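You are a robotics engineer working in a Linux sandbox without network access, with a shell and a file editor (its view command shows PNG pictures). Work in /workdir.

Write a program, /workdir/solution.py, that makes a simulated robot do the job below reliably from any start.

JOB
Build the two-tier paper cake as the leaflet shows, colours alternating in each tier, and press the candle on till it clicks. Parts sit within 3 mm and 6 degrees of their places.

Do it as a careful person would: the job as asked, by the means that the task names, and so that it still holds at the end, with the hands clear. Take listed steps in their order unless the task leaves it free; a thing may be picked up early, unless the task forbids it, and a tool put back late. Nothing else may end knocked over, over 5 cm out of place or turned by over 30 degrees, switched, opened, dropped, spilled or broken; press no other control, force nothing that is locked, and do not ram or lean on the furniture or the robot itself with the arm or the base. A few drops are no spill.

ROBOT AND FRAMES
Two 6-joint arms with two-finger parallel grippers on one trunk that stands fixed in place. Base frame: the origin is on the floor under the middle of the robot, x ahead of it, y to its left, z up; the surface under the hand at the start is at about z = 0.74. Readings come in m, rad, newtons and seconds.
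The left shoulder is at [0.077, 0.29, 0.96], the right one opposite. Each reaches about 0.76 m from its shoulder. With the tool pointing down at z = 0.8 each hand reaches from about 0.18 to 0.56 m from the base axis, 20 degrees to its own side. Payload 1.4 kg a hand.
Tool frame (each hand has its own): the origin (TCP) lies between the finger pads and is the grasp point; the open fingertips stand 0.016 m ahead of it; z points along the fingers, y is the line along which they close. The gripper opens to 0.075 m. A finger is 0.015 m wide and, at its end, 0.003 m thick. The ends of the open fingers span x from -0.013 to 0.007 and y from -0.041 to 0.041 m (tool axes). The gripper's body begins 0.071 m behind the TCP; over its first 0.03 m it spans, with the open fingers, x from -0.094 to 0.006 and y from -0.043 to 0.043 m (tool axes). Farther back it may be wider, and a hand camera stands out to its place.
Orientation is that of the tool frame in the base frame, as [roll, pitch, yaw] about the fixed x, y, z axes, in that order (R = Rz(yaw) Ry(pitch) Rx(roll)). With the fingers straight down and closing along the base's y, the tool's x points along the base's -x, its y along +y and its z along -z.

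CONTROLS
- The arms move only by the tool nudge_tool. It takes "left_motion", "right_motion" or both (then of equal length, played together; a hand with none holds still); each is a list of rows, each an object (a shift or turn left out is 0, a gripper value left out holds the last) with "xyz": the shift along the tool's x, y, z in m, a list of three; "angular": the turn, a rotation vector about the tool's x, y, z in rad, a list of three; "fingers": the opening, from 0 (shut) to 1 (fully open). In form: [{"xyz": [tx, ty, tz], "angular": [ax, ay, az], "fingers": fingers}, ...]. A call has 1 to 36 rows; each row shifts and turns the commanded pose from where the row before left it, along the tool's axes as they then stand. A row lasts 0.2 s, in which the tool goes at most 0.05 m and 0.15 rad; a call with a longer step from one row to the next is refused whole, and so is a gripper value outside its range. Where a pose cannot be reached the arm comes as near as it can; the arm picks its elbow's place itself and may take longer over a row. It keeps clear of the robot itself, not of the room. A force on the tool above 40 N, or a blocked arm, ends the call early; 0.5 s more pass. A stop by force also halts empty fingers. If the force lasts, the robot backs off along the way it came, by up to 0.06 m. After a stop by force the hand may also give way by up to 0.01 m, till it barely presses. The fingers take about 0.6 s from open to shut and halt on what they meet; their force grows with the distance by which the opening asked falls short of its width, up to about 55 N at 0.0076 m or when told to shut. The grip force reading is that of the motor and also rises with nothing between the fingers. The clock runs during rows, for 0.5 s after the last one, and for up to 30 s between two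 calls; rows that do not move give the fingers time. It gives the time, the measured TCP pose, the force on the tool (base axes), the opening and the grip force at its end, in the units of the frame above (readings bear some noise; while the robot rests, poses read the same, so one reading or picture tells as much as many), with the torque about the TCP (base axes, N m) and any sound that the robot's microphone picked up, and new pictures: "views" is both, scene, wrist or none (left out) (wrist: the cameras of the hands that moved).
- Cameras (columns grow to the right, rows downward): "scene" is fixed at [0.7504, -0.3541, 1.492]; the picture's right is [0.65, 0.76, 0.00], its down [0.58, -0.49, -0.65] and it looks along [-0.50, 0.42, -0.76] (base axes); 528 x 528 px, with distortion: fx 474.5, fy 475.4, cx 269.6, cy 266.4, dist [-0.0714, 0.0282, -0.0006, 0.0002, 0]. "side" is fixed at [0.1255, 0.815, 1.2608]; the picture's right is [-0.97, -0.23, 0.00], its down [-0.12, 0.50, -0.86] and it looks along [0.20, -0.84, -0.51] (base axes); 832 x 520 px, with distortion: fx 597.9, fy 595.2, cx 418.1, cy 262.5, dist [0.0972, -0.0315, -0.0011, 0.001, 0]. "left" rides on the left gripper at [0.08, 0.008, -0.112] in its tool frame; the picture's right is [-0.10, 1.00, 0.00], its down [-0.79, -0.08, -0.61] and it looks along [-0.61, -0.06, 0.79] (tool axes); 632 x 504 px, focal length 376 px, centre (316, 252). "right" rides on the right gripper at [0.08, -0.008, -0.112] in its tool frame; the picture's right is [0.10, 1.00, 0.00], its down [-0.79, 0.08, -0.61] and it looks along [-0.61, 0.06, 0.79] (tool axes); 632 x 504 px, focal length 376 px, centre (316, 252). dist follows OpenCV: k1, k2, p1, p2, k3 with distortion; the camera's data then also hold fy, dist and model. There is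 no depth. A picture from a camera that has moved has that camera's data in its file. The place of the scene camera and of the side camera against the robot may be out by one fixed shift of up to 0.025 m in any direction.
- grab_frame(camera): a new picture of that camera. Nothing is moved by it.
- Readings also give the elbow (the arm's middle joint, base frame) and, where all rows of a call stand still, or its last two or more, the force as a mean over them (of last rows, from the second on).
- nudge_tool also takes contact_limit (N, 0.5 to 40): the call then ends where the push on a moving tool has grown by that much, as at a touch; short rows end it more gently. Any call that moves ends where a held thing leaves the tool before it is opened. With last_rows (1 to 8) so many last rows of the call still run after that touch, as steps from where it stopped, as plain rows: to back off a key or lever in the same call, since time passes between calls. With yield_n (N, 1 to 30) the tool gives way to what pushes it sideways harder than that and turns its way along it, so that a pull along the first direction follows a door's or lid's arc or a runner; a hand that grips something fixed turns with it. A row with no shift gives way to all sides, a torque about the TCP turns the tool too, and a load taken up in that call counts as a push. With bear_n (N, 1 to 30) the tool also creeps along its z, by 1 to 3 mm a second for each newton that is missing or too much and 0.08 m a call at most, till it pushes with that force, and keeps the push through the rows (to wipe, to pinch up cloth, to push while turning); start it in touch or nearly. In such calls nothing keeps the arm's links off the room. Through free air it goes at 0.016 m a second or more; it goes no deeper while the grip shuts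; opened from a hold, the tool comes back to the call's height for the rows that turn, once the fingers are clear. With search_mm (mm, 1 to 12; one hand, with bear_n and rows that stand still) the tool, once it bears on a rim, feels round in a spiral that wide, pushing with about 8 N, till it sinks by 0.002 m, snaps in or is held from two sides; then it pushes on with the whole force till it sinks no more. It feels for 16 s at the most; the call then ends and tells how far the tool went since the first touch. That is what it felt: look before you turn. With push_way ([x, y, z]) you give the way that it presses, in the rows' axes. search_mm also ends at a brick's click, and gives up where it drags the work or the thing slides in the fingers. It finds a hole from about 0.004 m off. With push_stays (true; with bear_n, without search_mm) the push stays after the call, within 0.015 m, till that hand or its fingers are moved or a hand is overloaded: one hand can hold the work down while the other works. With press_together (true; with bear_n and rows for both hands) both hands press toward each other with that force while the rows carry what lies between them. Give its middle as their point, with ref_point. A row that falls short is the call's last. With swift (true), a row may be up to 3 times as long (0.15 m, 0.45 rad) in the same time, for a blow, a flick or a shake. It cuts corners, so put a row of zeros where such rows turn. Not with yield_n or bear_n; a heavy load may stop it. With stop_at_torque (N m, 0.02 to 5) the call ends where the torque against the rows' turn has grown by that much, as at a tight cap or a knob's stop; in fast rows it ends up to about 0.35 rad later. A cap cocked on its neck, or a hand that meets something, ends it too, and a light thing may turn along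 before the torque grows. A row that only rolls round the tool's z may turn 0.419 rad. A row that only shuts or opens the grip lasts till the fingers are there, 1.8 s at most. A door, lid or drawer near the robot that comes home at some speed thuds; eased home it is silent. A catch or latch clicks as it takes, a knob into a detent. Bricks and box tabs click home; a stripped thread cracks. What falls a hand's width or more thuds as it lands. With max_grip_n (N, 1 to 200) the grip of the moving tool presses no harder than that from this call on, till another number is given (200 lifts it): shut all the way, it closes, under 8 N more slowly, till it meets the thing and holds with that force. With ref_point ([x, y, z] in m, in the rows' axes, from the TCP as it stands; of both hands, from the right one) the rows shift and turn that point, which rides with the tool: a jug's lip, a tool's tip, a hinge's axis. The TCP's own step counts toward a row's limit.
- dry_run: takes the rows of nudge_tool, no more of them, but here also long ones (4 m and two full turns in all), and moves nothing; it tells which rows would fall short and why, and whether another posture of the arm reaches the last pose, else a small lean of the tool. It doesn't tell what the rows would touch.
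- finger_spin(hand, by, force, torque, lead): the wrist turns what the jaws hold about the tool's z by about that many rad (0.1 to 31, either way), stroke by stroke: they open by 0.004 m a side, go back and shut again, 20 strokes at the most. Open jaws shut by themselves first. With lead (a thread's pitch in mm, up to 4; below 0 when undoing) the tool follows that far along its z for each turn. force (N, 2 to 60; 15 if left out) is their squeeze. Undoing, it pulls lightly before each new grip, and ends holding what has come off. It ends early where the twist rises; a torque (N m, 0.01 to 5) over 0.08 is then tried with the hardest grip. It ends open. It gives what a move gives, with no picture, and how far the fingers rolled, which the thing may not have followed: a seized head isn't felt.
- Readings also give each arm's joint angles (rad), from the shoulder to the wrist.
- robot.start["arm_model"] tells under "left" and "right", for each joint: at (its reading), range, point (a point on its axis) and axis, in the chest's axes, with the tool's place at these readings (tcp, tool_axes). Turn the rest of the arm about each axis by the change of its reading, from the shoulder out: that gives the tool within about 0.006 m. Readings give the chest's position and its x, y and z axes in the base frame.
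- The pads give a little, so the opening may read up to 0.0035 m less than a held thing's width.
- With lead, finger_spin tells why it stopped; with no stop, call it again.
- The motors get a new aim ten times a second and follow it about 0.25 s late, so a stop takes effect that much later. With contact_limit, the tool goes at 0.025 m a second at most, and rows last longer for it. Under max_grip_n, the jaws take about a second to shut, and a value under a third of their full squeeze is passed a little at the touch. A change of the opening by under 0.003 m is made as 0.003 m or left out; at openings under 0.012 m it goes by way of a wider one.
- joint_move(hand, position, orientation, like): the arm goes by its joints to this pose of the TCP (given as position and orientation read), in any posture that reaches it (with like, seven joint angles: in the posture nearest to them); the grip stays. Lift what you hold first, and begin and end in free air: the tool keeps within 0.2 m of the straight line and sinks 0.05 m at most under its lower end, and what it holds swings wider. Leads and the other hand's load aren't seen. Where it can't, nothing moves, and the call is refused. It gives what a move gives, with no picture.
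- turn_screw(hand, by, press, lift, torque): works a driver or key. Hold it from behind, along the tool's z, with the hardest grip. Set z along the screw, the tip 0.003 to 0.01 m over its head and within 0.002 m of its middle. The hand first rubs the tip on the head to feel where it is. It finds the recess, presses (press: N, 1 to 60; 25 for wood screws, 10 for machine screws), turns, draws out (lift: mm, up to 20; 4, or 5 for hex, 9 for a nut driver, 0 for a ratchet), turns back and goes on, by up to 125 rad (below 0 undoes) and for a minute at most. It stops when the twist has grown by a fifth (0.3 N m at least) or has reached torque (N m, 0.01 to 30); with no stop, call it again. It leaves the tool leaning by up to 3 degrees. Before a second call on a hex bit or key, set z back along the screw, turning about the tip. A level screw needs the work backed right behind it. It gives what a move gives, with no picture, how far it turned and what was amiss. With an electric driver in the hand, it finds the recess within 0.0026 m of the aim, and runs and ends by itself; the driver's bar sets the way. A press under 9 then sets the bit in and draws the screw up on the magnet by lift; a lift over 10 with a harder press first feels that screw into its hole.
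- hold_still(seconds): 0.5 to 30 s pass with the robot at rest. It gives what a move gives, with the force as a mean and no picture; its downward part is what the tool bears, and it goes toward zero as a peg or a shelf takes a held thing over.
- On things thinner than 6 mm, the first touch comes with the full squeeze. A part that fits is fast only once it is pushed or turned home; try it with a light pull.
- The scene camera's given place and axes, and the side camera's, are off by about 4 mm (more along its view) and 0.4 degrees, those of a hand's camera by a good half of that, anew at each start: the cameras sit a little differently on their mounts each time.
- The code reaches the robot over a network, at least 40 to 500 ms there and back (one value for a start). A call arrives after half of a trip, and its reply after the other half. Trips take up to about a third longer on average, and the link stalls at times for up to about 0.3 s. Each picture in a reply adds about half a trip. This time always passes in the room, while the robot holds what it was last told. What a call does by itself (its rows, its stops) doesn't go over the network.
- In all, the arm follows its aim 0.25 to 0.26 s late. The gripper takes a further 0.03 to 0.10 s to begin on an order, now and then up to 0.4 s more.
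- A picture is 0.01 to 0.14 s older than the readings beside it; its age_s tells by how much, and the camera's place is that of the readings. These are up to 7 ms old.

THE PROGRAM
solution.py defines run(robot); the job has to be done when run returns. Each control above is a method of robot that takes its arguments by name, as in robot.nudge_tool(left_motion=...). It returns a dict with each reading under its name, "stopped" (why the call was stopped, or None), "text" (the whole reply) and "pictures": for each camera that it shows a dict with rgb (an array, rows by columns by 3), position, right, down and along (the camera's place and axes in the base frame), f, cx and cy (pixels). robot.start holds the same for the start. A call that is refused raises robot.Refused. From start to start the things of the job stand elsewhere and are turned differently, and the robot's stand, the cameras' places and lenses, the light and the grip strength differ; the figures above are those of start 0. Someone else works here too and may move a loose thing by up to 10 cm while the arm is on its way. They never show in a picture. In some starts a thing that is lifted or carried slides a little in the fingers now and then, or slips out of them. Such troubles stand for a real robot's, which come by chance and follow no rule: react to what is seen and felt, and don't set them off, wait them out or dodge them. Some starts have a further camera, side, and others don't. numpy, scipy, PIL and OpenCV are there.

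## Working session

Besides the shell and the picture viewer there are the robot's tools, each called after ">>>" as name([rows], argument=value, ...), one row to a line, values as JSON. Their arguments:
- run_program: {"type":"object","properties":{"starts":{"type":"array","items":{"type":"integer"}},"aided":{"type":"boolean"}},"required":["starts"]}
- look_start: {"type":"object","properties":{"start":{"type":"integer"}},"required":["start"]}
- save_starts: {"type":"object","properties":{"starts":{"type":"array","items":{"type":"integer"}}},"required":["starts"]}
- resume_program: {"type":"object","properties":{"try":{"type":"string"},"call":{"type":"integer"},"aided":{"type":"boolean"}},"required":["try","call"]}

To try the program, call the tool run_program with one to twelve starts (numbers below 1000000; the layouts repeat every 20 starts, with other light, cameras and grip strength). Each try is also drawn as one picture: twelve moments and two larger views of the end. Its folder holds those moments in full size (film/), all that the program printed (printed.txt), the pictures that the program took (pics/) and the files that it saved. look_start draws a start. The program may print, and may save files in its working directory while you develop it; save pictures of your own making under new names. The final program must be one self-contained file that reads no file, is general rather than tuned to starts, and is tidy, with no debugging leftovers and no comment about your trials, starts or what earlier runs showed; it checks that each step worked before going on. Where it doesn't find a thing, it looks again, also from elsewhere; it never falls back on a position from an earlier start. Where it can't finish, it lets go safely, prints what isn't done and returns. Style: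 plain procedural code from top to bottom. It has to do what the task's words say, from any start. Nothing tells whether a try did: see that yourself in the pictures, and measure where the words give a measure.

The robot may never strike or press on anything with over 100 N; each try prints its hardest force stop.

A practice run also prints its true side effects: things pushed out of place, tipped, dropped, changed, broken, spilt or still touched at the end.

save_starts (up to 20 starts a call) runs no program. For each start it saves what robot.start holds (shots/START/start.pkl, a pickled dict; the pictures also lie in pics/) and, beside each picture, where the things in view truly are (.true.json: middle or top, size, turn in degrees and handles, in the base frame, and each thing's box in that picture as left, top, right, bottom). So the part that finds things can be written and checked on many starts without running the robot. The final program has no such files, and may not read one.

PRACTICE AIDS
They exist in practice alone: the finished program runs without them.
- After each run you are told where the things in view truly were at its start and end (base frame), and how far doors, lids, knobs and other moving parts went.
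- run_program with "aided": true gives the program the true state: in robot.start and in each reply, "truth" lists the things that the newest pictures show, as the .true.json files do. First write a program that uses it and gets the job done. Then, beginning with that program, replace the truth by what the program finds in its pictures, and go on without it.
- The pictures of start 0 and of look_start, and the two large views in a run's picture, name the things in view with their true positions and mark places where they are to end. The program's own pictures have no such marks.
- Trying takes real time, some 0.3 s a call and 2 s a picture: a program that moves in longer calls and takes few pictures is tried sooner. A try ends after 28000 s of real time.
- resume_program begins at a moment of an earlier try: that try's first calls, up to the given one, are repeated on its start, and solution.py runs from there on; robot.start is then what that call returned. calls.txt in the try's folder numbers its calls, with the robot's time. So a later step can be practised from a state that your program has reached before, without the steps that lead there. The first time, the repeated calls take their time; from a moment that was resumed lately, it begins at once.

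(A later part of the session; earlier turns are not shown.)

```bash
cd /workdir; cat src/p3*.py src/p4*.py
```

```text
# ---------------------------------------------------------------- arms

# The errors of an arm, as the filter holds them.
OFFSET, SAG, STAND, PLAY, MOUNT = slice(0, 6), slice(6, 12), slice(12, 18), slice(18, 24), slice(24, 30)
ERROR_SPREAD = np.r_[[0.035] * 6, 0, 2e-5, 3e-5, 8e-5, 8e-5, 0, [20] * 3, [0.012] * 3,
                     [0.6] * 3, [0.0035] * 3, [1.5] * 3, [0.003] * 3]
ARM_SIZE = len(ERROR_SPREAD)
JOINTS = [0, 1, 3, 4, 5, 6]
LEAST_BEND = 0.25
# A joint starts to turn when its aim is FRICTION away from the middle of its dead band, which lies at LEAD.
FRICTION = np.array([0.008, 0.019, 0.015, 0.015, 0.013, 0.016])
LEAD = np.array([0, -0.004, -0.001, -0.002, 0, 0])
STIFFNESS = 1000 * np.array([72, 72, 72, 24, 10, 10])


def read_pose(reply, hand):
    turn = Rotation.from_euler("xyz", reply[hand + "_orientation"]).as_matrix()
    return frame(1000 * np.array(reply[hand + "_position"]), turn)


def camera_pose(picture):
    axes = np.transpose([picture["right"], picture["down"], picture["along"]])
    return frame(1000 * np.array(picture["position"]), Rotation.from_matrix(axes).as_matrix())


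def load_arm(start, hand):
    model, chest = start["arm_model"][hand], np.array(start["chest position"])
    axes = np.array(model["axis"])[JOINTS]
    axes /= norm(axes, axis=1)[:, None]
    points = 1000 * (np.array(model["point"])[JOINTS] + chest)
    tool = Rotation.from_matrix(np.transpose(model["tool_axes"])).as_matrix()
    first = HANDS.index(hand) * ARM_SIZE
    return {"at": np.array(model["at"])[JOINTS], "range": np.array(model["range"])[JOINTS],
            "axes": axes, "points": points, "tool": frame(1000 * (model["tcp"] + chest), tool),
            "wrist": points[5] + axes[5] * (axes[5] @ (points[4] - points[5])),
            "mount": inv(read_pose(start, hand)) @ camera_pose(start["pictures"][hand]),
            "errors": np.zeros(ARM_SIZE), "columns": slice(first, first + ARM_SIZE),
            "command": read_pose(start, hand), "lead": LEAD.copy(), "friction": FRICTION.copy(),
            "teal": np.array([-0.2, -0.01, 4.92, 1.0])}


def chain(arm, joints):
    """The tool's pose by the arm model, and the twist of each joint."""
    pose, twists = np.eye(4), np.zeros((6, 6))
    for i, (axis, point) in enumerate(zip(arm["axes"], arm["points"])):
        twists[3:, i] = pose[:3, :3] @ axis
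        twists[:3, i] = skew(carried(pose, point)) @ twists[3:, i]
        turn = rotation(axis * (joints[i] - arm["at"][i]))
        pose = pose @ frame(point - turn @ point, turn)
    return pose @ arm["tool"], twists


def model_joints(arm, tool):
    """Invert chain. A pose beyond reach is drawn in; also give by how much."""
    (swing, pitch, _, _, yaw, roll), points = arm["axes"], arm["points"]
    motion = tool @ inv(arm["tool"])
    wrist = carried(motion, arm["wrist"]) - points[0]
    base = angle_about(swing, arm["wrist"] - points[0], wrist)
    back = rotation(-base * swing)
    turn = back @ motion[:3, :3]
    total = angle_about(pitch, skew(pitch) @ roll, skew(pitch) @ turn @ roll)
    turn = rotation(-total * pitch) @ turn
    fifth = angle_about(yaw, roll, turn @ roll)
    sixth = angle_about(roll, yaw, rotation(-fifth * yaw) @ turn @ yaw)
    upper, fore = points[2] - points[1], points[3] - points[2]
    span = points[0] + back @ wrist + rotation(total * pitch) @ (points[3] - arm["wrist"]) - points[1]
    squares, product = upper @ upper + fore @ fore, 2 * norm(upper) * norm(fore)
    room = np.sqrt(max(squares + product * np.cos(LEAST_BEND) - span[2] ** 2, 1.0))
    short = max(norm(span[:2]) - room, 0.0)
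    span[:2] *= 1 - short / norm(span[:2])
    elbow = np.arccos(np.clip((span @ span - squares) / product, -1, 1)) - angle_about(pitch, upper, fore)
    shoulder = angle_about(pitch, upper + rotation(elbow * pitch) @ fore, span)
    joints = arm["at"] + (base, shoulder, elbow, total - shoulder - elbow, fifth, sixth)
    return wrapped(joints), short


def levers(arm, joints):
    """How fast each joint lifts the gripper's weight."""
    pose, twists = chain(arm, joints)
    return twists[2] - skew(carried(pose, (-40, 0, -100)))[2] @ twists[3:]


def friction_at(arm, joints):
    """The shoulder's friction grows with its load."""
    return arm["friction"] * (1, 0.37 + abs(levers(arm, joints)[1]) / 475, 1, 1, 1, 1)


def corrections(arm):
    errors, shoulder = arm["errors"], frame(arm["points"][0])
    return shoulder @ frame(*errors[STAND].reshape(2, 3)) @ inv(shoulder), frame(*errors[PLAY].reshape(2, 3))


def true_tool(arm, joints):
    """The tool's true pose at these readings, and its twist for each error of the arm."""
    lever, (stand, play) = levers(arm, joints), corrections(arm)
    pose, twists = chain(arm, joints + arm["errors"][OFFSET] + arm["errors"][SAG] * lever)
    pose, twists = stand @ pose @ play, adjoint(stand) @ twists
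    return pose, np.hstack([twists, twists * lever, adjoint(frame(arm["points"][0])), adjoint(pose), np.zeros((6, 6))])


def joints_for(arm, tool):
    """Invert true_tool; also give how far the pose lies beyond reach."""
    stand, play = corrections(arm)
    joints, short = model_joints(arm, inv(stand) @ tool @ inv(play))
    joints = joints - arm["errors"][OFFSET]
    return joints - arm["errors"][SAG] * levers(arm, joints), short


def joint_room(arm, joints):
    return min((joints - arm["range"][:, 0]).min(), (arm["range"][:, 1] - joints).min())


def joints_now(hand):
    return model_joints(state[hand], read_pose(state["reply"], hand))[0]


def tool_now(hand):
    return true_tool(state[hand], joints_now(hand))[0]


def gap_now(hand):
    return 1000 * state["reply"][hand + "_finger_gap"]


# ---------------------------------------------------------------- the filter

SIZE = 2 * ARM_SIZE + 6 * len(KIT)
FIT_SLACK = np.diag(np.r_[[0.15] * 3, [0.003] * 3] ** 2)
GOOD_MATCH, FAIR_MATCH = 0.58, 0.5


def start_filter(start):
    state.update(reply=start, spread=np.zeros((SIZE, SIZE)), parts=[], tray=np.zeros((0, 2)))
    for hand in HANDS:
        arm = state[hand] = load_arm(start, hand)
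        arm["last_look"] = joints_now(hand)
        pose, twists = true_tool(arm, arm["last_look"])
        rows = (inv(adjoint(pose)) @ twists)[:3]
        state["spread"][arm["columns"], arm["columns"]] = np.linalg.solve(
            np.eye(ARM_SIZE) + np.diag(ERROR_SPREAD ** 2) @ rows.T @ rows / 10 ** 2, np.diag(ERROR_SPREAD ** 2))
    for index, kind in enumerate(KIT):
        first = 2 * ARM_SIZE + 6 * index
        state["parts"].append({"kind": kind, "pose": None, "hand": None, "doubt": True, "match": None, "shown": 0,
                               "seat": None, "seatings": 0, "failed": dict.fromkeys(HANDS, 0.0), "columns": slice(first, first + 6)})


def known_parts():
    return [part for part in state["parts"] if part["pose"] is not None]


def pose_of(part):
    return tool_now(part["hand"]) @ part["pose"] if part["hand"] else part["pose"]


def middle_of(part):
    return carried(pose_of(part), MODELS[part["kind"]]["middle"])


def centre_of(part):
    return part["pose"] @ frame(MODELS[part["kind"]]["middle"])


def loosen(parts, pivot, spreads):
    """Allow that parts have moved as one, by about these shifts along and turns about the axes of pivot."""
    link = np.zeros((SIZE, 6))
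    for part in parts:
        link[part["columns"]] = adjoint(inv(centre_of(part)) @ pivot) * spreads
        link[part["columns"]][5] *= not MODELS[part["kind"]]["round"]
    state["spread"] += link @ link.T


def loosen_level(parts, shift, turn, upward=0.0, tip=0.0):
    loosen(parts, centre_of(parts[0]), (shift, shift, upward, tip, tip, turn))


def put(part, pose):
    """Set the pose of a part afresh."""
    part["pose"] = pose
    state["spread"][part["columns"]] = state["spread"][:, part["columns"]] = 0
    loosen_level([part], 0.1, 0.002, 0.15, 0.002)


def pads_of(part):
    """A frame between the pads, with y along their line of closing and z along the held part's upright."""
    up = part["pose"][:3, 2]
    return frame((0.5, 0, 9), (0, np.arctan2(up[0], up[2]), 0))


def forget_play(hand):
    """What the arm model misses holds only near the posture in which it was seen."""
    arm, joints = state[hand], joints_now(hand)
    keep = 0.95 * np.exp(-norm(joints - arm["last_look"]) / 0.7)
    columns = np.arange(SIZE)[arm["columns"]][PLAY]
    arm["last_look"] = joints
    arm["errors"][PLAY] *= keep
    state["spread"][columns] *= keep
    state["spread"][:, columns] *= keep
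    state["spread"][columns, columns] += (1 - keep ** 2) * ERROR_SPREAD[PLAY] ** 2


def snapshot():
    return (state["spread"].copy(), [state[hand]["errors"].copy() for hand in HANDS],
            [part["pose"] for part in state["parts"]])


def restore(saved):
    state["spread"] = saved[0].copy()
    for hand, errors in zip(HANDS, saved[1]):
        state[hand]["errors"] = errors.copy()
    for part, pose in zip(state["parts"], saved[2]):
        part["pose"] = pose


def advance(step):
    for hand in HANDS:
        state[hand]["errors"] += step[state[hand]["columns"]]
    for part in known_parts():
        middle = MODELS[part["kind"]]["middle"]
        shift, turn = step[part["columns"]].reshape(2, 3)
        part["pose"] = part["pose"] @ frame(middle + shift, turn) @ frame(-middle)


def filter_step(terms, taken):
    """The step that best meets the terms, after the step already taken, and the new spread."""
    weight, pull = np.zeros((SIZE, SIZE)), np.zeros(SIZE)
    for link, rows, misses, weights in terms:
        local = (rows.T * weights) @ rows
        slack = link.T @ inv(np.eye(6) + local @ FIT_SLACK)
        weight += slack @ local @ link
        pull += slack @ ((rows.T * weights) @ misses)
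    spread = np.linalg.solve(np.eye(SIZE) + state["spread"] @ weight, state["spread"])
    spread = (spread + spread.T) / 2
    return spread @ (pull + weight @ taken) - taken, spread


# ---------------------------------------------------------------- seeing

def make_view(hand, picture):
    arm, rgb = state[hand], picture["rgb"].astype(np.float32)
    logs = np.log(cv2.GaussianBlur(rgb, (0, 0), 0.8) + 4)
    tint = np.dstack([logs[..., 0] - logs[..., 1], logs[..., 2] - logs[..., 1], logs[..., 1]])
    teal = (tint[..., 0] < -0.1) & (abs(tint[..., 1] + 0.02) < 0.22) & (tint[..., 2] > 4.2)
    arm["teal"] += teal.sum() * np.r_[np.median(tint[teal], 0), 1] if teal.any() else 0
    view = {"hand": hand, "tint": tint - (arm["teal"][:3] / arm["teal"][3]).astype(np.float32), "maps": {},
            "lab": cv2.GaussianBlur(cv2.cvtColor(rgb / 255, cv2.COLOR_RGB2Lab), (0, 0), 0.8),
            "f": picture["f"], "centre": np.array([picture["cx"], picture["cy"]]) - 0.5,
            "size": np.array(rgb.shape[1::-1]), "joints": joints_now(hand), "gap": gap_now(hand)}
    aim(view)
    return view


def solids_of(part):
    return [(pose_of(part), solid) for solid in MODELS[part["kind"]]["solids"]]


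def aim(view):
    """Bring the camera of a view, and all that can hide things in it, up to the filter."""
    arm = state[view["hand"]]
    view["tool"], view["twists"] = true_tool(arm, view["joints"])
    view["camera"] = view["tool"] @ arm["mount"] @ frame(*arm["errors"][MOUNT].reshape(2, 3))
    view["near"] = [(view["tool"], solid + (0, 0, 0, 2.5)) for solid in gripper_solids(view["gap"])]
    view["far"] = [(np.eye(4), np.array([(1, 0, 0, SLAB[0]), (0, 0, 1, SLAB[1]), (0, 0, -1, -830)]))]
    for part in known_parts():
        if part["seat"] is not None or not part["doubt"]:
            view["near" if part["hand"] else "far"] += solids_of(part)


def project(view, points):
    local = (points - view["camera"][:3, 3]) @ view["camera"][:3, :3]
    return local[..., :2] / np.maximum(local[..., 2:], 1) * view["f"] + view["centre"]


def passage(points, eye, pose, planes):
    """The shares of the way from points to the eye at which it enters and leaves a solid."""
    normals = planes[:, :3] @ pose[:3, :3].T
    start = (points - pose[:3, 3]) @ normals.T - planes[:, 3]
    change = normals @ (eye - pose[:3, 3]) - planes[:, 3] - start + 1e-9
    return np.where(change < 0, -start / change, 0).max(1), np.where(change > 0, -start / change, 1).min(1)


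def in_sight(view, points, solids):
    """The indices of the points that lie in the picture with no solid before them."""
    eye, pixels = view["camera"][:3, 3], project(view, points)
    seen = np.flatnonzero(((pixels > 4) & (pixels < view["size"] - 5)).all(1))
    points = points + 2 * (eye - points) / norm(eye - points, axis=1)[:, None]
    for solid in solids:
        enter, leave = passage(points[seen], eye, *solid)
        seen = seen[enter >= leave]
    return seen


def far_points(view, step):
    """A point far out on the ray of every so many pixels."""
    pixels = np.dstack(np.meshgrid(*(np.arange(step // 2, size, step) for size in view["size"])))
    return carried(view["camera"], 400 * np.dstack([(pixels - view["centre"]) / view["f"], np.ones(pixels.shape[:2])]))


def likeness(tint, colours):
    table = COLOUR_TABLE[colours]
    return np.exp(-0.5 * np.square((tint - table[..., :3]) / table[..., 3:]).sum(-1))


def link_of(view, part):
    """How the filter's state moves a part against the camera, in the axes of the part."""
    columns, link = state[view["hand"]]["columns"], np.zeros((6, SIZE))
    link[:, columns][:, MOUNT] = -adjoint(view["camera"])
    if not part["hand"]:
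        link[:, columns] -= view["twists"]
    centre = pose_of(part) @ frame(MODELS[part["kind"]]["middle"])
    link = inv(adjoint(centre)) @ link
    if "columns" in part:
        link[:, part["columns"]] = np.eye(6)
    return link, centre


def pixel_rows(view, centre, points, normals):
    """How far points move along normals in the picture as their part moves."""
    local = (points - view["camera"][:3, 3]) @ view["camera"][:3, :3]
    slope = np.c_[normals, -(normals * local[:, :2]).sum(1) / local[:, 2]] * view["f"] / local[:, 2:]
    slope = slope @ view["camera"][:3, :3].T @ centre[:3, :3]
    return np.c_[slope, np.cross(carried(inv(centre), points), slope)]


def outline(view, part):
    """The visible outline of a part: points, pixels, outward normals in the picture and colours."""
    model, pose, eye = MODELS[part["kind"]], pose_of(part), view["camera"][:3, 3]
    edges = [model["edges"]]
    for x, radius, low, high, count, colour in model["posts"]:
        ray = (carried(inv(pose), eye) - (x, 0, 0)) * (1, 1, 0)
        for side in (-1, 1):
            out = rotation(side * np.arccos(min(radius / norm(ray), 1)) * UP) @ ray / norm(ray)
            edges.append(line(radius * out + (x, 0, low), radius * out + (x, 0, high), count, -out, NONE, colour))
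    edges = np.vstack(edges)
    points = carried(pose, edges[:, :3])
    along, inward, facing = (edges[:, i:i + 3] @ pose[:3, :3].T for i in (3, 6, 9))
    rays = (eye - points) / norm(eye - points, axis=1)[:, None]
    keep = (abs((along * rays).sum(1)) < 0.95) & (~facing.any(1) | ((facing * rays).sum(1) > 0.15))
< truncated lines 338-367 >
...):
    """Fit the filter to the edges in the view, and note in each part how well it matches."""
    taken, spread = np.zeros(SIZE), state["spread"]
    for shrinks in ((1, 0.7), (0.5, 0.35), (0.2, 0)):
        samples = []
        for part in parts:
            points, pixels, normals, colours = outline(view, part)
            part["match"], part["shown"] = None, np.count_nonzero(colours)
            if part["shown"] >= 14:
                link, centre = link_of(view, part)
                rows = pixel_rows(view, centre, points, normals)
                blur = np.clip(np.sqrt(((rows @ link @ state["spread"]) * (rows @ link)).sum(1)), 2, 7)
                reach = int(3 + 2.2 * shrinks[0] * blur.max())
                samples.append((part, link, rows, colours, blur, *edges_near(view, pixels, normals, colours, reach)))
        step = np.zeros(SIZE)
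        for shrink in np.repeat(shrinks, 2):
            terms = []
            for part, link, rows, colours, blur, offsets, strengths in samples:
                width = np.maximum(shrink * blur, 1)
                odds = strengths * np.exp(-0.5 * ((offsets - (rows @ (link @ step))[:, None]) / width[:, None]) ** 2)
                total = odds.sum(1)
                found = total / (total + 0.15)
                part["match"] = found[colours > 0].mean()
                terms.append((link, rows, (odds * offsets).sum(1) / (total + 1e-9), found / width ** 2))
            step, spread = filter_step(terms, taken)
        advance(step)
        taken += step
        aim(view)
    state["spread"] = spread


def open_pixels(view):
    """Where the picture is not covered by the hand or what it holds."""
    if "open" not in view:
        points = far_points(view, 4)
        mask = np.zeros(points.shape[:2], np.float32)
        mask.flat[in_sight(view, points.reshape(-1, 3), view["near"])] = 1
        view["open"] = cv2.resize(mask, tuple(view["size"]), interpolation=cv2.INTER_NEAREST)
    return view["open"]


def colour_scores(view, faces, places, turn):
    """How well the face samples show their colours when turned and set at each of the places."""
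    pixels = project(view, places[:, None] + faces[:, :3] @ rotation(turn * UP).T)
    pixels = np.clip(np.rint(pixels), 0, view["size"] - 1).astype(int)
    index = pixels[..., 1] * view["size"][0] + pixels[..., 0]
    shown, scores = open_pixels(view).ravel()[index], np.ones(len(places))
    colours = np.unique(faces[:, 3]).astype(int)
    for colour in colours:
        if abs(colour) not in view["maps"]:
            view["maps"][abs(colour)] = np.sqrt(likeness(view["tint"], abs(colour))).ravel()
        group = faces[:, 3] == colour
        hits, count = (view["maps"][abs(colour)][index[:, group]] * shown[:, group]).sum(1), shown[:, group].sum(1)
        if colour > 0:
            scores *= (hits / np.maximum(count, 0.6 * group.sum())) ** (1 / (colours > 0).sum())
        else:
            scores *= 1 - 0.7 * hits / np.maximum(count, 1)
    return scores


def colour_search(view, faces, pivot, radius, turn, count=1):
    """The best level moves, within a radius and a turn about pivot, of face samples: (score, move)."""
    faces = faces - np.r_[pivot, 0]
    step = np.clip(radius / 4, 2, 6)
    line_of_steps = np.arange(-(radius // step), radius // step + 1) * step
    places = pivot + np.array(np.meshgrid(line_of_steps, line_of_steps, 0)).reshape(3, -1).T
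    places = places[(abs(project(view, places) - view["centre"]) < view["size"] / 2 + 60).all(1)]
    turns = np.arange(-(turn // (step / 18)), turn // (step / 18) + 1) * step / 18
    scores = np.array([colour_scores(view, faces, places, angle) for angle in turns])
    around = np.array(np.meshgrid((-1, 0, 1), (-1, 0, 1), 0)).reshape(3, -1).T
    moves = []
    while len(moves) < count and scores.size and scores.max() > 0.2:
        row, column = np.unravel_index(scores.argmax(), scores.shape)
        place, angle = places[column], turns[row]
        scores[:, norm(places - place, axis=1) < 22] = 0
        for fine in (step / 2, step / 3, step / 5):
            angles = angle + (np.array([-1, 0, 1]) * fine / 18 if turn else np.zeros(1))
            local = np.array([colour_scores(view, faces, place + fine * around, a) for a in angles])
            row, column = np.unravel_index(local.argmax(), local.shape)
            place, angle = place + fine * around[column], angles[row]
        moves.append((local.max(), frame(place, angle * UP) @ frame(-pivot)))
    return moves


def faces_of(kind, pose):
    faces = MODELS[kind]["faces"]
    return np.c_[carried(pose, faces[:, :3]), faces[:, 3]]


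def unsure_of(view, part):
    link = link_of(view, part)[0]
    return np.sqrt(((link @ state["spread"]) * link).sum(1))


def mistakable(view, part):
    """Whether the camera's place against a wedge is so unsure that a like one could be taken for it."""
    return not MODELS[part["kind"]]["round"] and unsure_of(view, part)[:2].max() > 12


def align(view, part):
    """Find a part by its colours where the filter is too unsure to go by edges."""
    (link, centre), unsure = link_of(view, part), unsure_of(view, part)
    faces = faces_of(part["kind"], part["pose"])
    seen = faces[in_sight(view, faces[:, :3], view["near"] + view["far"])]
    if unsure[:2].max() < 1.5 or len(seen) < 0.6 * len(faces):
        return
    turn = 0 if MODELS[part["kind"]]["round"] else 3 * unsure[5] + 0.1
    for score, move in colour_search(view, faces, centre[:3, 3], 3 * unsure[:2].max() + 4, turn):
        if score > 0.45:
            points = seen[:, :3].repeat(2, 0)
            normals = np.tile(np.eye(2), (len(seen), 1))
            misses = ((project(view, carried(move, points)) - project(view, points)) * normals).sum(1)
            rows = pixel_rows(view, centre, points, normals)
            weights = np.full(len(rows), 0.5 / np.square(rows[:, :2]).sum())
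            step, state["spread"] = filter_step([(link, rows, misses, weights)], np.zeros(SIZE))
            advance(step)
            aim(view)


def discover(view, kind):
    """Give what shows of this kind, and is not yet explained, to the parts that are in doubt."""
    model, camera = MODELS[kind], view["camera"]
    family = [part for part in state["parts"] if part["kind"] == kind]
    ahead = camera[:3, :3] @ (0, -0.3, 1)
    rest = frame(camera[:3, 3] + ahead * (TRAY_HEIGHT - camera[2, 3]) / ahead[2])
    pivot, radius = carried(rest, model["middle"]), 1.1 * (camera[2, 3] - TRAY_HEIGHT)
    for score, move in colour_search(view, faces_of(kind, rest), pivot, radius, 0 if model["round"] else np.pi,
                                     len(family) + 2):
        place = carried(move, pivot)
        doubted = [part for part in family if part["doubt"] and not part["hand"]]
        explained = any(norm((middle_of(part) - place)[:2])
                        < (25 if part["match"] else 30 + 3 * unsure_of(view, part)[:2].max())
                        for part in family if not part["doubt"])
        faces = carried(move @ rest, model["faces"][model["faces"][:, 3] > 0, :3])
        hidden = len(in_sight(view, faces, view["near"] + view["far"])) < 0.7 * len(faces)
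        if score < 0.4 or explained or hidden or not doubted:
            continue
        part = min(doubted, key=lambda other: 150 if other["pose"] is None else norm(middle_of(other) - place))
        saved = snapshot()
        best = (0.64, saved, None)
        for turn in (0, -2.1, 2.1) if kind in SMALL else (0,):
            restore(saved)
            put(part, move @ rest @ frame(model["middle"] + (4, 0, 0), turn * UP) @ frame(-model["middle"] - (4, 0, 0)))
            loosen_level([part], 3, 0.1, *((6, 0.08) if kind == "board" else ()))
            aim(view)
            fit_outlines(view, [part])
            if part["shown"] >= 30 and part["match"] > best[0]:
                best = (part["match"], snapshot(), part["match"])
        restore(best[1])
        part.update(match=best[2], doubt=best[2] is None)
        aim(view)


def note_tray(view):
    """Widen the known floor of the tray by the largest teal patch in the view."""
    teal = (likeness(view["tint"][::4, ::4], COLOUR["teal"]) > 0.3).astype(np.uint8)
    count, labels, stats, _ = cv2.connectedComponentsWithStats(cv2.erode(teal, np.ones((3, 3))))
    if count > 1 and stats[1:, 4].max() > 400 and any(part["match"] for part in known_parts() if not part["hand"]):
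        pixels = 4 * np.argwhere(labels == 1 + stats[1:, 4].argmax())[:, ::-1]
        rays = np.c_[(pixels - view["centre"]) / view["f"], np.ones(len(pixels))] @ view["camera"][:3, :3].T
        rays = rays[rays[:, 2] < -0.6]
        eye = view["camera"][:3, 3]
        points = np.vstack([state["tray"], (eye + rays * (TRAY_HEIGHT - eye[2]) / rays[:, 2:])[:, :2]])
        state["tray"] = cv2.convexHull(points.astype(np.float32))[:, 0] if len(points) else points


def mean_match(parts):
    seen = [part for part in parts if part["match"] is not None]
    return np.average([part["match"] for part in seen], weights=[part["shown"] for part in seen]) if seen else 0


def best_fit(view, parts, trials, bar):
    """Try moves of parts, each with its spreads and a handicap, and keep the one that matches best above bar."""
    saved = snapshot()
    best = (bar, saved, [part["match"] for part in parts])
    for pivot, move, spreads, handicap in trials:
        for part in parts:
            part["pose"] = pivot @ move @ inv(pivot) @ part["pose"]
        loosen(parts, pivot, spreads)
        aim(view)
        if spreads[0] > 2:
            for part in parts:
                align(view, part)
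        fit_outlines(view, parts)
        if mean_match(parts) - handicap > best[0]:
            best = (mean_match(parts) - handicap, snapshot(), [part["match"] for part in parts])
        restore(saved)
    restore(best[1])
    for part, match in zip(parts, best[2]):
        part["match"] = match
    aim(view)


def slopes_at(view, points):
    """The steps of colour in the picture at these points, each scaled to one at the most."""
    if "slopes" not in view:
        slopes = np.dstack([cv2.Sobel(view["lab"], cv2.CV_32F, *way) for way in ((1, 0), (0, 1))])
        view["slopes"] = slopes / np.sqrt(np.square(slopes).sum(2, keepdims=True) + 15 ** 2)
    pixels = project(view, points).astype(np.float32)
    return np.dstack([cv2.remap(half, pixels, None, cv2.INTER_LINEAR) for half in np.dsplit(view["slopes"], 2)])


def clear_of_others(view, points):
    return in_sight(view, points, view["near"] + [(pose, planes + (0, 0, 0, 1.2)) for pose, planes in view["far"]])


def remember_looks(view, part):
    """Keep the points of a held part at which the picture shows the clearest steps."""
    eye, points = view["camera"][:3, 3], far_points(view, 2).reshape(-1, 3)
    ways = [passage(points, eye, *solid) for solid in solids_of(part)]
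    shares = np.max([leave * (enter < leave) for enter, leave in ways], 0)
    points = (points + shares[:, None] * (eye - points))[shares > 0]
    points = points[clear_of_others(view, points)]
    slopes = slopes_at(view, points[None])[0]
    clearest = np.argsort(-norm(slopes, axis=1))[:600]
    part["looks"] = carried(inv(pose_of(part)), points[clearest]), slopes[clearest]


def slide_of(view, part):
    """How a held part has slid and swung between the pads, going by its remembered looks."""
    (points, slopes), pads = part["looks"], pads_of(part)
    points, units = carried(inv(pads) @ part["pose"], points), np.array([1, 1, 1, 0.03, 0.03, 0.03])

    def scores(moves):
        places = np.array([carried(view["tool"] @ pads @ frame(*(move * units).reshape(2, 3)), points) for move in moves])
        return (slopes_at(view, places) * slopes).sum(2).mean(1) - 0.015 * np.sqrt(norm(moves, axis=1))

    grid = np.array([(0, 0, -sink, 0, swing, 0) for sink in np.arange(-5, 22, 0.7) for swing in range(-14, 15)])
    steps, found = np.vstack([np.zeros(6), np.eye(6)[[0, 2, 4, 5]], -np.eye(6)[[0, 2, 4, 5]]]), []
    for move in (np.zeros(6), *grid[np.argsort(-scores(grid))[:4]]):
        for size in np.repeat((0.8, 0.4, 0.2), 4):
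            move = move + size * steps[scores(move + size * steps).argmax()]
        found.append(move)
    return found[scores(np.array(found)).argmax()] * units


def follow_held(view, part):
    """Fit a part that has just been gripped. From then on, see whether it moves in the fingers."""
    if part["looks"] is None:
        fit_outlines(view, [part])
        remember_looks(view, part)
    else:
        pads = pads_of(part)
        part["pose"] = pads @ frame(*slide_of(view, part).reshape(2, 3)) @ inv(pads) @ part["pose"]
        aim(view)


def follow_nudged(view, parts):
    """Fit parts that no longer match where they were."""
    pivot, still = centre_of(parts[0]), np.eye(4)
    trials = [(pivot, still, (1.5, 1.5, 0, 0, 0, 0.04), 0), (pivot, still, (10, 10, 0, 0, 0, 0.2), 0.04)]
    if len(parts) == 1:
        trials.append((pivot, still, (3, 3, 4, 0.06, 0.06, 0.06), 0.1))
    best_fit(view, parts, trials, max(mean_match(parts) + 0.06, GOOD_MATCH))


def study(hand, picture):
    """Take in a new picture from a hand's camera."""
    forget_play(hand)
    view = make_view(hand, picture)
    fingers = [{"kind": kind, "hand": hand, "pose": frame((0, side * view["gap"] / 2, 0))}
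               for kind, side in (("finger+", 1), ("finger-", -1))]
    for part in state["parts"]:
        part["match"] = None
    standing = [part for part in known_parts() if not part["hand"]]
    for part in sorted(standing, key=lambda other: unsure_of(view, other)[:2].max()):
        if not part["doubt"] and not mistakable(view, part):
            align(view, part)
    parts = standing = [part for part in standing if not mistakable(view, part)]
    saved = snapshot()
    for _ in range(4):
        fit_outlines(view, fingers + parts)
        poor = [part for part in parts if part["match"] is not None and part["match"] < FAIR_MATCH]
        if not poor:
            break
        limit = (min(part["match"] for part in poor) + FAIR_MATCH) / 2
        parts = [part for part in parts if part["match"] is None or part["match"] > limit]
        restore(saved)
        aim(view)
    for part in standing:
        group = cake() if part["kind"] == "drum" else [part]
        threaded = MODELS[part["kind"]]["round"] and part["seat"] is not None
        if not threaded and sum(member["shown"] for member in group if member["match"] is not None) >= 30:
            if mean_match(group) < GOOD_MATCH and not part["doubt"]:
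                follow_nudged(view, group)
            part["doubt"] = bool(mean_match(group) < (GOOD_MATCH if part["doubt"] else FAIR_MATCH - 0.05))
    if held_by(hand):
        follow_held(view, held_by(hand))
    for kind in dict.fromkeys(part["kind"] for part in state["parts"] if part["doubt"] and part["seat"] is None):
        if not seated() if kind == "drum" else state["linked"]:
            discover(view, kind)
    note_tray(view)
    return view
```

```bash
cd /workdir; sed -n 205,240p src/p4*.py; cat src/p5*.py src/p6*.py
```

```text
        ray = (carried(inv(pose), eye) - (x, 0, 0)) * (1, 1, 0)
        for side in (-1, 1):
            out = rotation(side * np.arccos(min(radius / norm(ray), 1)) * UP) @ ray / norm(ray)
            edges.append(line(radius * out + (x, 0, low), radius * out + (x, 0, high), count, -out, NONE, colour))
    edges = np.vstack(edges)
    points = carried(pose, edges[:, :3])
    along, inward, facing = (edges[:, i:i + 3] @ pose[:3, :3].T for i in (3, 6, 9))
    rays = (eye - points) / norm(eye - points, axis=1)[:, None]
    keep = (abs((along * rays).sum(1)) < 0.95) & (~facing.any(1) | ((facing * rays).sum(1) > 0.15))
    keep = np.flatnonzero(keep)
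    if "columns" in part:
        keep = keep[in_sight(view, points[keep], view["near"] + view["far"] + int(part["doubt"]) * solids_of(part))]
    else:
        keep = keep[in_sight(view, points[keep], [])]
    points, along, inward = points[keep], along[keep], inward[keep]
    pixels = project(view, points)
    normals = (project(view, points + 0.1 * along) - pixels)[:, ::-1] * (1, -1)
    normals /= norm(normals, axis=1)[:, None]
    normals[((project(view, points + 0.01 * inward) - pixels) * normals).sum(1) > 0] *= -1
    return points, pixels, normals, edges[keep, 12].astype(int)


def edges_near(view, pixels, normals, colours, reach):
    """Steps in the picture along each normal: their offsets, and how well each fits the colour."""
    steps, along = np.arange(-reach - 2, reach + 3), normals[:, ::-1] * (1, -1)
    lab = tint = 0
    for aside in (-1.5, 0, 1.5):
        xy = ((pixels + aside * along)[:, None] + steps[:, None] * normals[:, None]).astype(np.float32)
        lab = lab + cv2.remap(view["lab"], xy, None, cv2.INTER_LINEAR, borderMode=cv2.BORDER_REPLICATE) / 3
        tint = tint + cv2.remap(view["tint"], xy, None, cv2.INTER_LINEAR, borderMode=cv2.BORDER_REPLICATE) / 3
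    slope = norm(lab[:, 2:] - lab[:, :-2], axis=2)
    before, here, after = slope[:, :-2], slope[:, 1:-1], slope[:, 2:]
    peak = (here > before) & (here >= after)
    offsets = steps[2:-2] + peak * 0.5 * (before - after) / np.minimum(before - 2 * here + after, -1e-6)
    inside = np.sqrt(likeness(tint[:, :-4], colours[:, None])) * np.where(colours == COLOUR["any"], 0.5, 1)[:, None]
    return offsets, peak * here ** 2 / (here ** 2 + 16) * (0.05 + 0.95 * inside)
# ---------------------------------------------------------------- moving

POINTING_DOWN = np.diag([-1.0, 1.0, -1.0])
PARKED = {"left": (250, 490, 960), "right": (250, -440, 960)}
FULL_GAP = 75.0
SLAB = np.array([145.0, 880.0])


def tool_pose(place, yaw=0.0, lean=0.0):
    """The fingers point down, leaning away from the camera's side."""
    return frame(place, rotation(yaw * UP) @ rotation((0, -lean, 0)) @ POINTING_DOWN)


def within_range(hand, joints):
    limits = state[hand]["range"]
    return np.clip(joints, limits[:, 0] + 0.04, limits[:, 1] - 0.04)


def anchor(hand):
    """Give the arm a known aim at the place where it stands."""
    arm = state[hand]
    arm["command"] = chain(arm, within_range(hand, joints_now(hand)) + arm["lead"])[0]
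    state["reply"] = state["robot"].joint_move(
        hand=hand, position=(arm["command"][:3, 3] / 1000).tolist(),
        orientation=Rotation.from_matrix(arm["command"][:3, :3]).as_euler("xyz").tolist())


def rows_to(command, goal, reach=48.0, swing=0.145):
    """Rows of nudge_tool that lead from one aim to another."""
    step = inv(command) @ goal
    count = int(max(norm(step[:3, 3]) / reach, norm(rotation_vector(step)) / swing)) + 1
    poses = [between(command, goal, i / count) for i in range(count + 1)]
    steps = [inv(a) @ b for a, b in zip(poses, poses[1:])]
    return [{"xyz": (step[:3, 3] / 1000).tolist(), "angular": rotation_vector(step).tolist()} for step in steps]


def drive(hand, aims, gap=None, **options):
    """Play joint aims, a row for each. False if the call was cut short; an error if the held part is gone."""
    arm, rows, held = state[hand], [], held_by(hand)
    for joints in aims:
        goal = chain(arm, joints)[0]
        rows += rows_to(arm["command"], goal)
        arm["command"] = goal
    if gap is not None:
        rows[0]["fingers"] = min(gap / FULL_GAP, 1.0)
    for first in range(0, len(rows), 36):
        reply = state["reply"] = state["robot"].nudge_tool(**{hand + "_motion": rows[first:first + 36]}, **options)
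        state["clicked"] |= "snap" in reply["text"] or "click" in reply["text"]
        short = reply["stopped"] or "out of reach" in reply["text"]
        if short:
            anchor(hand)
        if held and gap_now(hand) < 0.6 * MODELS[held["kind"]]["width"]:
            raise RuntimeError(f"the {held['kind']} part slipped out of the fingers")
        if short:
            return False
    return True


def follow(hand, path, gap=None, free=True):
    """Lead the joints along a path, each aimed ahead by its friction, which moves in free air refine."""
    arm, aims, last = state[hand], [], joints_now(hand)
    for joints in path:
        way, last = np.clip((joints - last) / 0.001, -1, 1), joints
        aims.append(joints + arm["lead"] + friction_at(arm, joints) * way)
    done = drive(hand, aims + 2 * aims[-1:] + [last + arm["lead"]], gap)
    if done and free:
        lag = np.clip(last - joints_now(hand), -0.012, 0.012) * (abs(way) == 1)
        arm["lead"] = np.clip(arm["lead"] + 0.25 * lag, LEAD - 0.6 * FRICTION, LEAD + 0.6 * FRICTION)
        arm["friction"] = np.clip(arm["friction"] + 0.15 * lag * way, 0.6 * FRICTION, 1.4 * FRICTION)
    return done


def straight_path(hand, start, goal, step):
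    count = int(max(norm(goal[:3, 3] - start[:3, 3]) / step, norm(rotation_vector(inv(start) @ goal)) / 0.08)) + 1
    return [within_range(hand, joints_for(state[hand], between(start, goal, (i + 1) / count))[0]) for i in range(count)]


def glide(hand, goal, step=8.0, gap=None, free=True):
    return follow(hand, straight_path(hand, tool_now(hand), goal, step), gap, free)


def settle(hand, goal, point=NONE, level=0.6, upward=1.2):
    """Push the joints through their friction until a point of the tool is where goal has it."""
    arm, push = state[hand], np.zeros(6)
    for _ in range(7):
        joints = joints_now(hand)
        tool, twists = true_tool(arm, joints)
        miss = carried(goal, point) - carried(tool, point)
        turn = rotation_vector(goal @ inv(tool))
        error = within_range(hand, joints_for(arm, goal)[0]) - joints
        if abs(miss[2]) < upward and norm(turn) < 0.014 and norm(miss[:2]) < 2.5:
            if norm(miss[:2]) < level:
                return True
            slopes = (twists[:3] - skew(carried(tool, point)) @ twists[3:])[:2, 3:5]
            error = np.r_[0, 0, 0, np.linalg.solve(slopes.T @ slopes + 900 * np.eye(2), slopes.T @ miss[:2]), 0]
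        error[abs(error) < 0.001] = 0
        again = push * error > 0
        push = np.where(again, push + np.sign(error) * np.maximum(abs(error), 0.15 * FRICTION),
                        0.7 * friction_at(arm, joints) * np.sign(error))
        push = np.clip(push, -2.2 * FRICTION, 2.2 * FRICTION)
        rest = joints + arm["lead"] + error
        if not drive(hand, 3 * [rest + push] + [rest]):
            break
    return False


def press(hand, goal, point, forces):
    """Aim for goal and beyond, so that the soft joints push a point of the tool straight down with each force."""
    arm = state[hand]
    joints = within_range(hand, joints_for(arm, goal)[0])
    twists = true_tool(arm, joints)[1][:, :6]
    lifts = twists[2] - skew(carried(goal, point))[2] @ twists[3:]
    return drive(hand, [joints + arm["lead"] - lifts * force / STIFFNESS for force in forces])


def look(hand):
    return study(hand, state["robot"].grab_frame(camera=hand)["pictures"][hand])


def set_fingers(hand, gap, **options):
    return drive(hand, 6 * [model_joints(state[hand], state[hand]["command"])[0]], gap, **options)


def held_by(hand):
    return next((part for part in state["parts"] if part["hand"] == hand), None)


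def obstacles(hand, skip=None):
    """Upright cylinders round all that is in the way of a hand: x, y, top and radius."""
    rows = [(0, 0, TRAY_HEIGHT - 6, 2000)] + [(*state[side]["points"][0, :2], 1020, 48) for side in HANDS]
    rows += [(*PARKED[side][:2], 1020, 90) for side in HANDS if hand not in (side, None)]
    for part in known_parts():
        if part is not skip and not part["hand"]:
            for x, radius, top in MODELS[part["kind"]]["bulk"]:
                rows.append((*carried(part["pose"], (x, 0, top)), radius))
    return np.array(rows)


def clearance(points, cylinders):
    """How far points stay from the cylinders and from the robot's own slab."""
    aside = norm(points[:, None, :2] - cylinders[:, :2], axis=2) - cylinders[:, 3]
    return min(np.maximum(aside, points[:, None, 2] - cylinders[:, 2]).min(), (points[:, ::2] - SLAB).max(1).min())


def passes(hand, path):
    """Ask the robot whether its arm would stay clear of its own body along a path of joints."""
    arm, rows, command, last = state[hand], [], state[hand]["command"], joints_now(hand)
    for joints in path:
        for step in np.linspace(last, joints, int(abs(joints - last).max() / 0.8) + 2)[1:]:
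            goal = chain(arm, step)[0]
            rows += rows_to(command, goal, 1000, 3)
            command = goal
        last = joints
    return "meet" not in state["robot"].dry_run(**{hand + "_motion": rows})["text"]


def route(hand, goal, points, bulge):
    """Joints that lead up, across and down to goal, as low as all that stands between allows."""
    arm, start, cylinders = state[hand], tool_now(hand), obstacles(hand)
    for height in max(start[2, 3], goal[2, 3]) + np.arange(0, 200, 10):
        tops = [shifted(pose, (bulge * (pose[0, 3] < 320), 0, height - pose[2, 3])) for pose in (start, goal)]
        a, b = (within_range(hand, joints_for(arm, pose)[0]) for pose in tops)
        count = int(max(norm(tops[0] - tops[1]) / 24, abs(b - a).max() / 0.085)) + 2
        across = [a + (b - a) * share for share in (1 - np.cos(np.linspace(0, np.pi, count + 1)[1:])) / 2]
        if all(clearance(carried(true_tool(arm, joints)[0], points), cylinders) > 16 for joints in across):
            break
    corners = [shifted(pose, (height - pose[2, 3]) * UP) for pose in (start, goal)]
    legs = [(start, corners[0]), (corners[0], tops[0]), (tops[1], corners[1]), (corners[1], goal)]
    paths = [straight_path(hand, *leg, 15) if norm(leg[0] - leg[1]) > 1 else [] for leg in legs]
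    return paths[0] + paths[1] + across + paths[2] + paths[3]


def travel(hand, goal, gap=None):
    """Go to goal over all obstacles, swinging wide where the robot's own body is in the way."""
    held, points = held_by(hand), gripper_points(gap or gap_now(hand))
    if held:
        points = np.vstack([points, carried(held["pose"], MODELS[held["kind"]]["edges"][::2, :3])])
    for bulge in (0, 40, 90):
        path = route(hand, goal, points, bulge)
        inner = [joints for joints in path[3:-2] if chain(state[hand], joints)[0][0, 3] < 320]
        if not inner or passes(hand, path[3:-2:len(path) // 20 + 1]):
            break
    return follow(hand, path, gap)


def park(hand):
    travel(hand, tool_pose(PARKED[hand]))


def use(hand):
    """Take the other hand out of the way."""
    if state["working"] not in (hand, None):
        park(state["working"])
    state["working"] = hand


# ---------------------------------------------------------------- choosing grasps

LEANS = DEGREE * np.array([-33, -26, -18, -9, 0, 9, 18, 26, 33, 39, 45])
SPINS = DEGREE * np.arange(0, 360, 15)
OPEN_BY = 16.0
# Balls round the hand, as the robot keeps them from its slab: place in the tool frame and radius.
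HAND_BALLS = np.array([(0, 0, -25, 48), (-30, 0, -100, 85)])


def grasp_of(model, spin, lean):
    """The tool in the frame of a part, its pads on the upright cylinder by which that is held."""
    turn = tool_pose(NONE, spin, lean)[:3, :3]
    pad, tips = turn @ (0.5, 0, 9), np.array([(6.8, 0, 15.8), (-5.8, 0, 15.8)]) @ turn[2]
    return frame(model["grip"] - (pad[0], pad[1], tips.min()), turn)


def hover_of(tool, rise):
    """The tool drawn back to where its camera sees what lies at the grasp."""
    return shifted(tool, np.r_[-min(rise, 50) * tool[:2, 2], rise])


def grasp_costs(hand, part, pose, rise):
    """For each lean and spin, how awkward it is to hold the part at pose and by rise above it."""
    arm, model = state[hand], MODELS[part["kind"]]
    costs = np.full((len(LEANS), len(SPINS)), np.inf)
    if norm((carried(pose, model["grip"]) - arm["points"][0])[:2]) > 700:
        return costs
    points, cylinders = gripper_points(model["width"] + OPEN_BY), obstacles(hand, part)
    cylinders = cylinders[norm(cylinders[:, :2] - pose[:2, 3], axis=1) - cylinders[:, 3] < 260]
    for row, column in np.ndindex(costs.shape):
        tool = pose @ grasp_of(model, SPINS[column], LEANS[row])
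        high, short = joints_for(arm, shifted(tool, rise * UP))
        if short > 0 or high[2] < 0.56 or joint_room(arm, high) < 0.07:
            continue
        low = joints_for(arm, tool)[0]
        room, clear = min(joint_room(arm, high), joint_room(arm, low)), clearance(carried(tool, points), cylinders)
        if room > 0.07 and clear > 4:
            balls = carried(tool, HAND_BALLS[:, :3])[:, ::2]
            from_slab = (norm(np.maximum(balls - SLAB, 0), axis=1) - HAND_BALLS[:, 3]).min()
            blind = carried(tool, arm["mount"][:3, 3])[0] < SLAB[0] + 10
            tight = np.maximum([1 - room / 0.35, 1 - (high[2] - 0.56) / 0.4, 2 - clear / 5,
                                1 - from_slab / 15, (low[2] - 2.35) / 0.2], 0)
            costs[row, column] = (LEANS[row] / 0.6) ** 2 + tight @ tight + 0.02 * abs(high[5]) + 0.4 * blind
    return costs


def turned(part, pose, steps):
    """The pose turned about the part's grip by so many spins."""
    grip = MODELS[part["kind"]]["grip"]
    return pose @ frame(grip, steps * SPINS[1] * UP) @ frame(-grip)


def best_way(hand, part, there, goal, here, seat=None):
    """The cheapest single grasp, given its costs there at the part and here at goal. A round part may turn."""
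    turns = range(len(SPINS) if MODELS[part["kind"]]["round"] else 1)
    costs = np.array([there + np.roll(here, -steps, 1) for steps in turns])
    steps, row, column = np.unravel_index(costs.argmin(), costs.shape)
    goal = turned(part, goal, steps)
    return {"cost": costs.min() + 0.3 * (hand != state["working"]), "hand": hand, "part": part, "seat": seat,
            "source": part["pose"], "goal": goal, "spin": SPINS[column], "lean": LEANS[row],
            "ends": [(part["pose"], there, row, column), (goal, here, row, (column + steps) % len(SPINS))]}


def cheapest(ways):
    return min(ways, key=lambda way: way["cost"])


def allowed(way):
    """Ask the robot about both ends of a carry that lie near it, and strike out a grasp that it refuses."""
    hand, grasp = way["hand"], grasp_of(MODELS[way["part"]["kind"]], way["spin"], way["lean"])
    for pose, costs, row, column in way["ends"]:
        tool = pose @ grasp
        if tool[0, 3] < 330:
            use(hand)
            poses = [shifted(start, (110 * (start[0, 3] < 330), 0, 60)) for start in (tool_now(hand), tool)]
            poses += [shifted(tool, shift) for shift in ((-4, 0, 70), (-6, 0, 35), (-6, 0, -4))]
            if not passes(hand, [within_range(hand, joints_for(state[hand], pose)[0]) for pose in poses]):
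                costs[max(row - 1, 0):row + 2, (column + np.arange(-1, 2)) % len(SPINS)] += 0.3
                costs[row, column] = np.inf
                return False
    return True


def free_spots(part):
    """A few places on the tray, handy for both arms, with room for the part whichever way it is turned."""
    model, cylinders, tray = MODELS[part["kind"]], obstacles(None, part)[1:], state["tray"].astype(np.float32)
    radius = norm(model["edges"][:, :2] - model["middle"][:2], axis=1).max()
    shoulders = np.array([state[hand]["points"][0, :2] for hand in HANDS])
    spots = [np.array([x, y, TRAY_HEIGHT]) for x in range(260, 660, 10) for y in range(-350, 480, 10)
             if cv2.pointPolygonTest(tray, (x, y), True) > radius + 2]
    chosen = []
    for spot in sorted(spots, key=lambda place: abs(norm(place[:2] - shoulders, axis=1) - 370).max()):
        if clearance(spot[None], cylinders) > radius + 6 and all(norm(spot - other) > 70 for other in chosen):
            chosen.append(spot)
    return chosen[:3]


def stopovers(part):
    """Poses in which the part could stand for a while, each with the costs of the grasps there."""
    model = MODELS[part["kind"]]
    rests = [frame(spot, (heading(part["pose"]) + spin) * UP) @ frame(-model["middle"] * (1, 1, 0))
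             for spot in free_spots(part) for spin in SPINS[::24 if model["round"] else 3]]
    return [(rest, {hand: grasp_costs(hand, part, rest, 50) for hand in HANDS}) for rest in rests]


def relay(part, there, rest, costs, goal, here):
    """The best way to set a part down at rest, counting what it costs to take it on from there."""
    way = cheapest(best_way(hand, part, there[hand], rest, costs[hand]) for hand in HANDS)
    onward = cheapest(best_way(hand, part, costs[hand], goal, here[hand]) for hand in HANDS)
    return {**way, "cost": way["cost"] + onward["cost"] + 2}


def plan(parts, seats):
    """The next carry of one of these like parts: to a seat or, if no grasp suits that, to a free spot."""
    kind, stops = parts[0]["kind"], {}
    model, goals = MODELS[kind], [seat_pose(kind, seat) for seat in seats]
    there = [{hand: grasp_costs(hand, part, part["pose"], 50) + part["failed"][hand] for hand in HANDS}
             for part in parts]
    here = [{hand: grasp_costs(hand, parts[0], goal @ frame((model["aside"] / 2, 0, 0)), model["rise"])
             for hand in HANDS} for goal in goals]
    for _ in range(150):
        direct = [[cheapest(best_way(hand, part, costs[hand], goal, here[j][hand], seats[j]) for hand in HANDS)
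                   for j, goal in enumerate(goals)] for part, costs in zip(parts, there)]
        table = np.array([[min(way["cost"], 12) for way in row] for row in direct])
        pairs = list(zip(*linear_sum_assignment(table)))
        ways = [direct[i][j] for i, j in pairs]
        if cheapest(ways)["cost"] > 3.5:
            for i, j in pairs:
                stops[i] = stops.get(i) or stopovers(parts[i])
                ways += [relay(parts[i], there[i], rest, costs, goals[j], here[j]) for rest, costs in stops[i]]
        way = cheapest(ways)
        if way["cost"] == np.inf:
            break
        if allowed(way):
            return way
    return None
```

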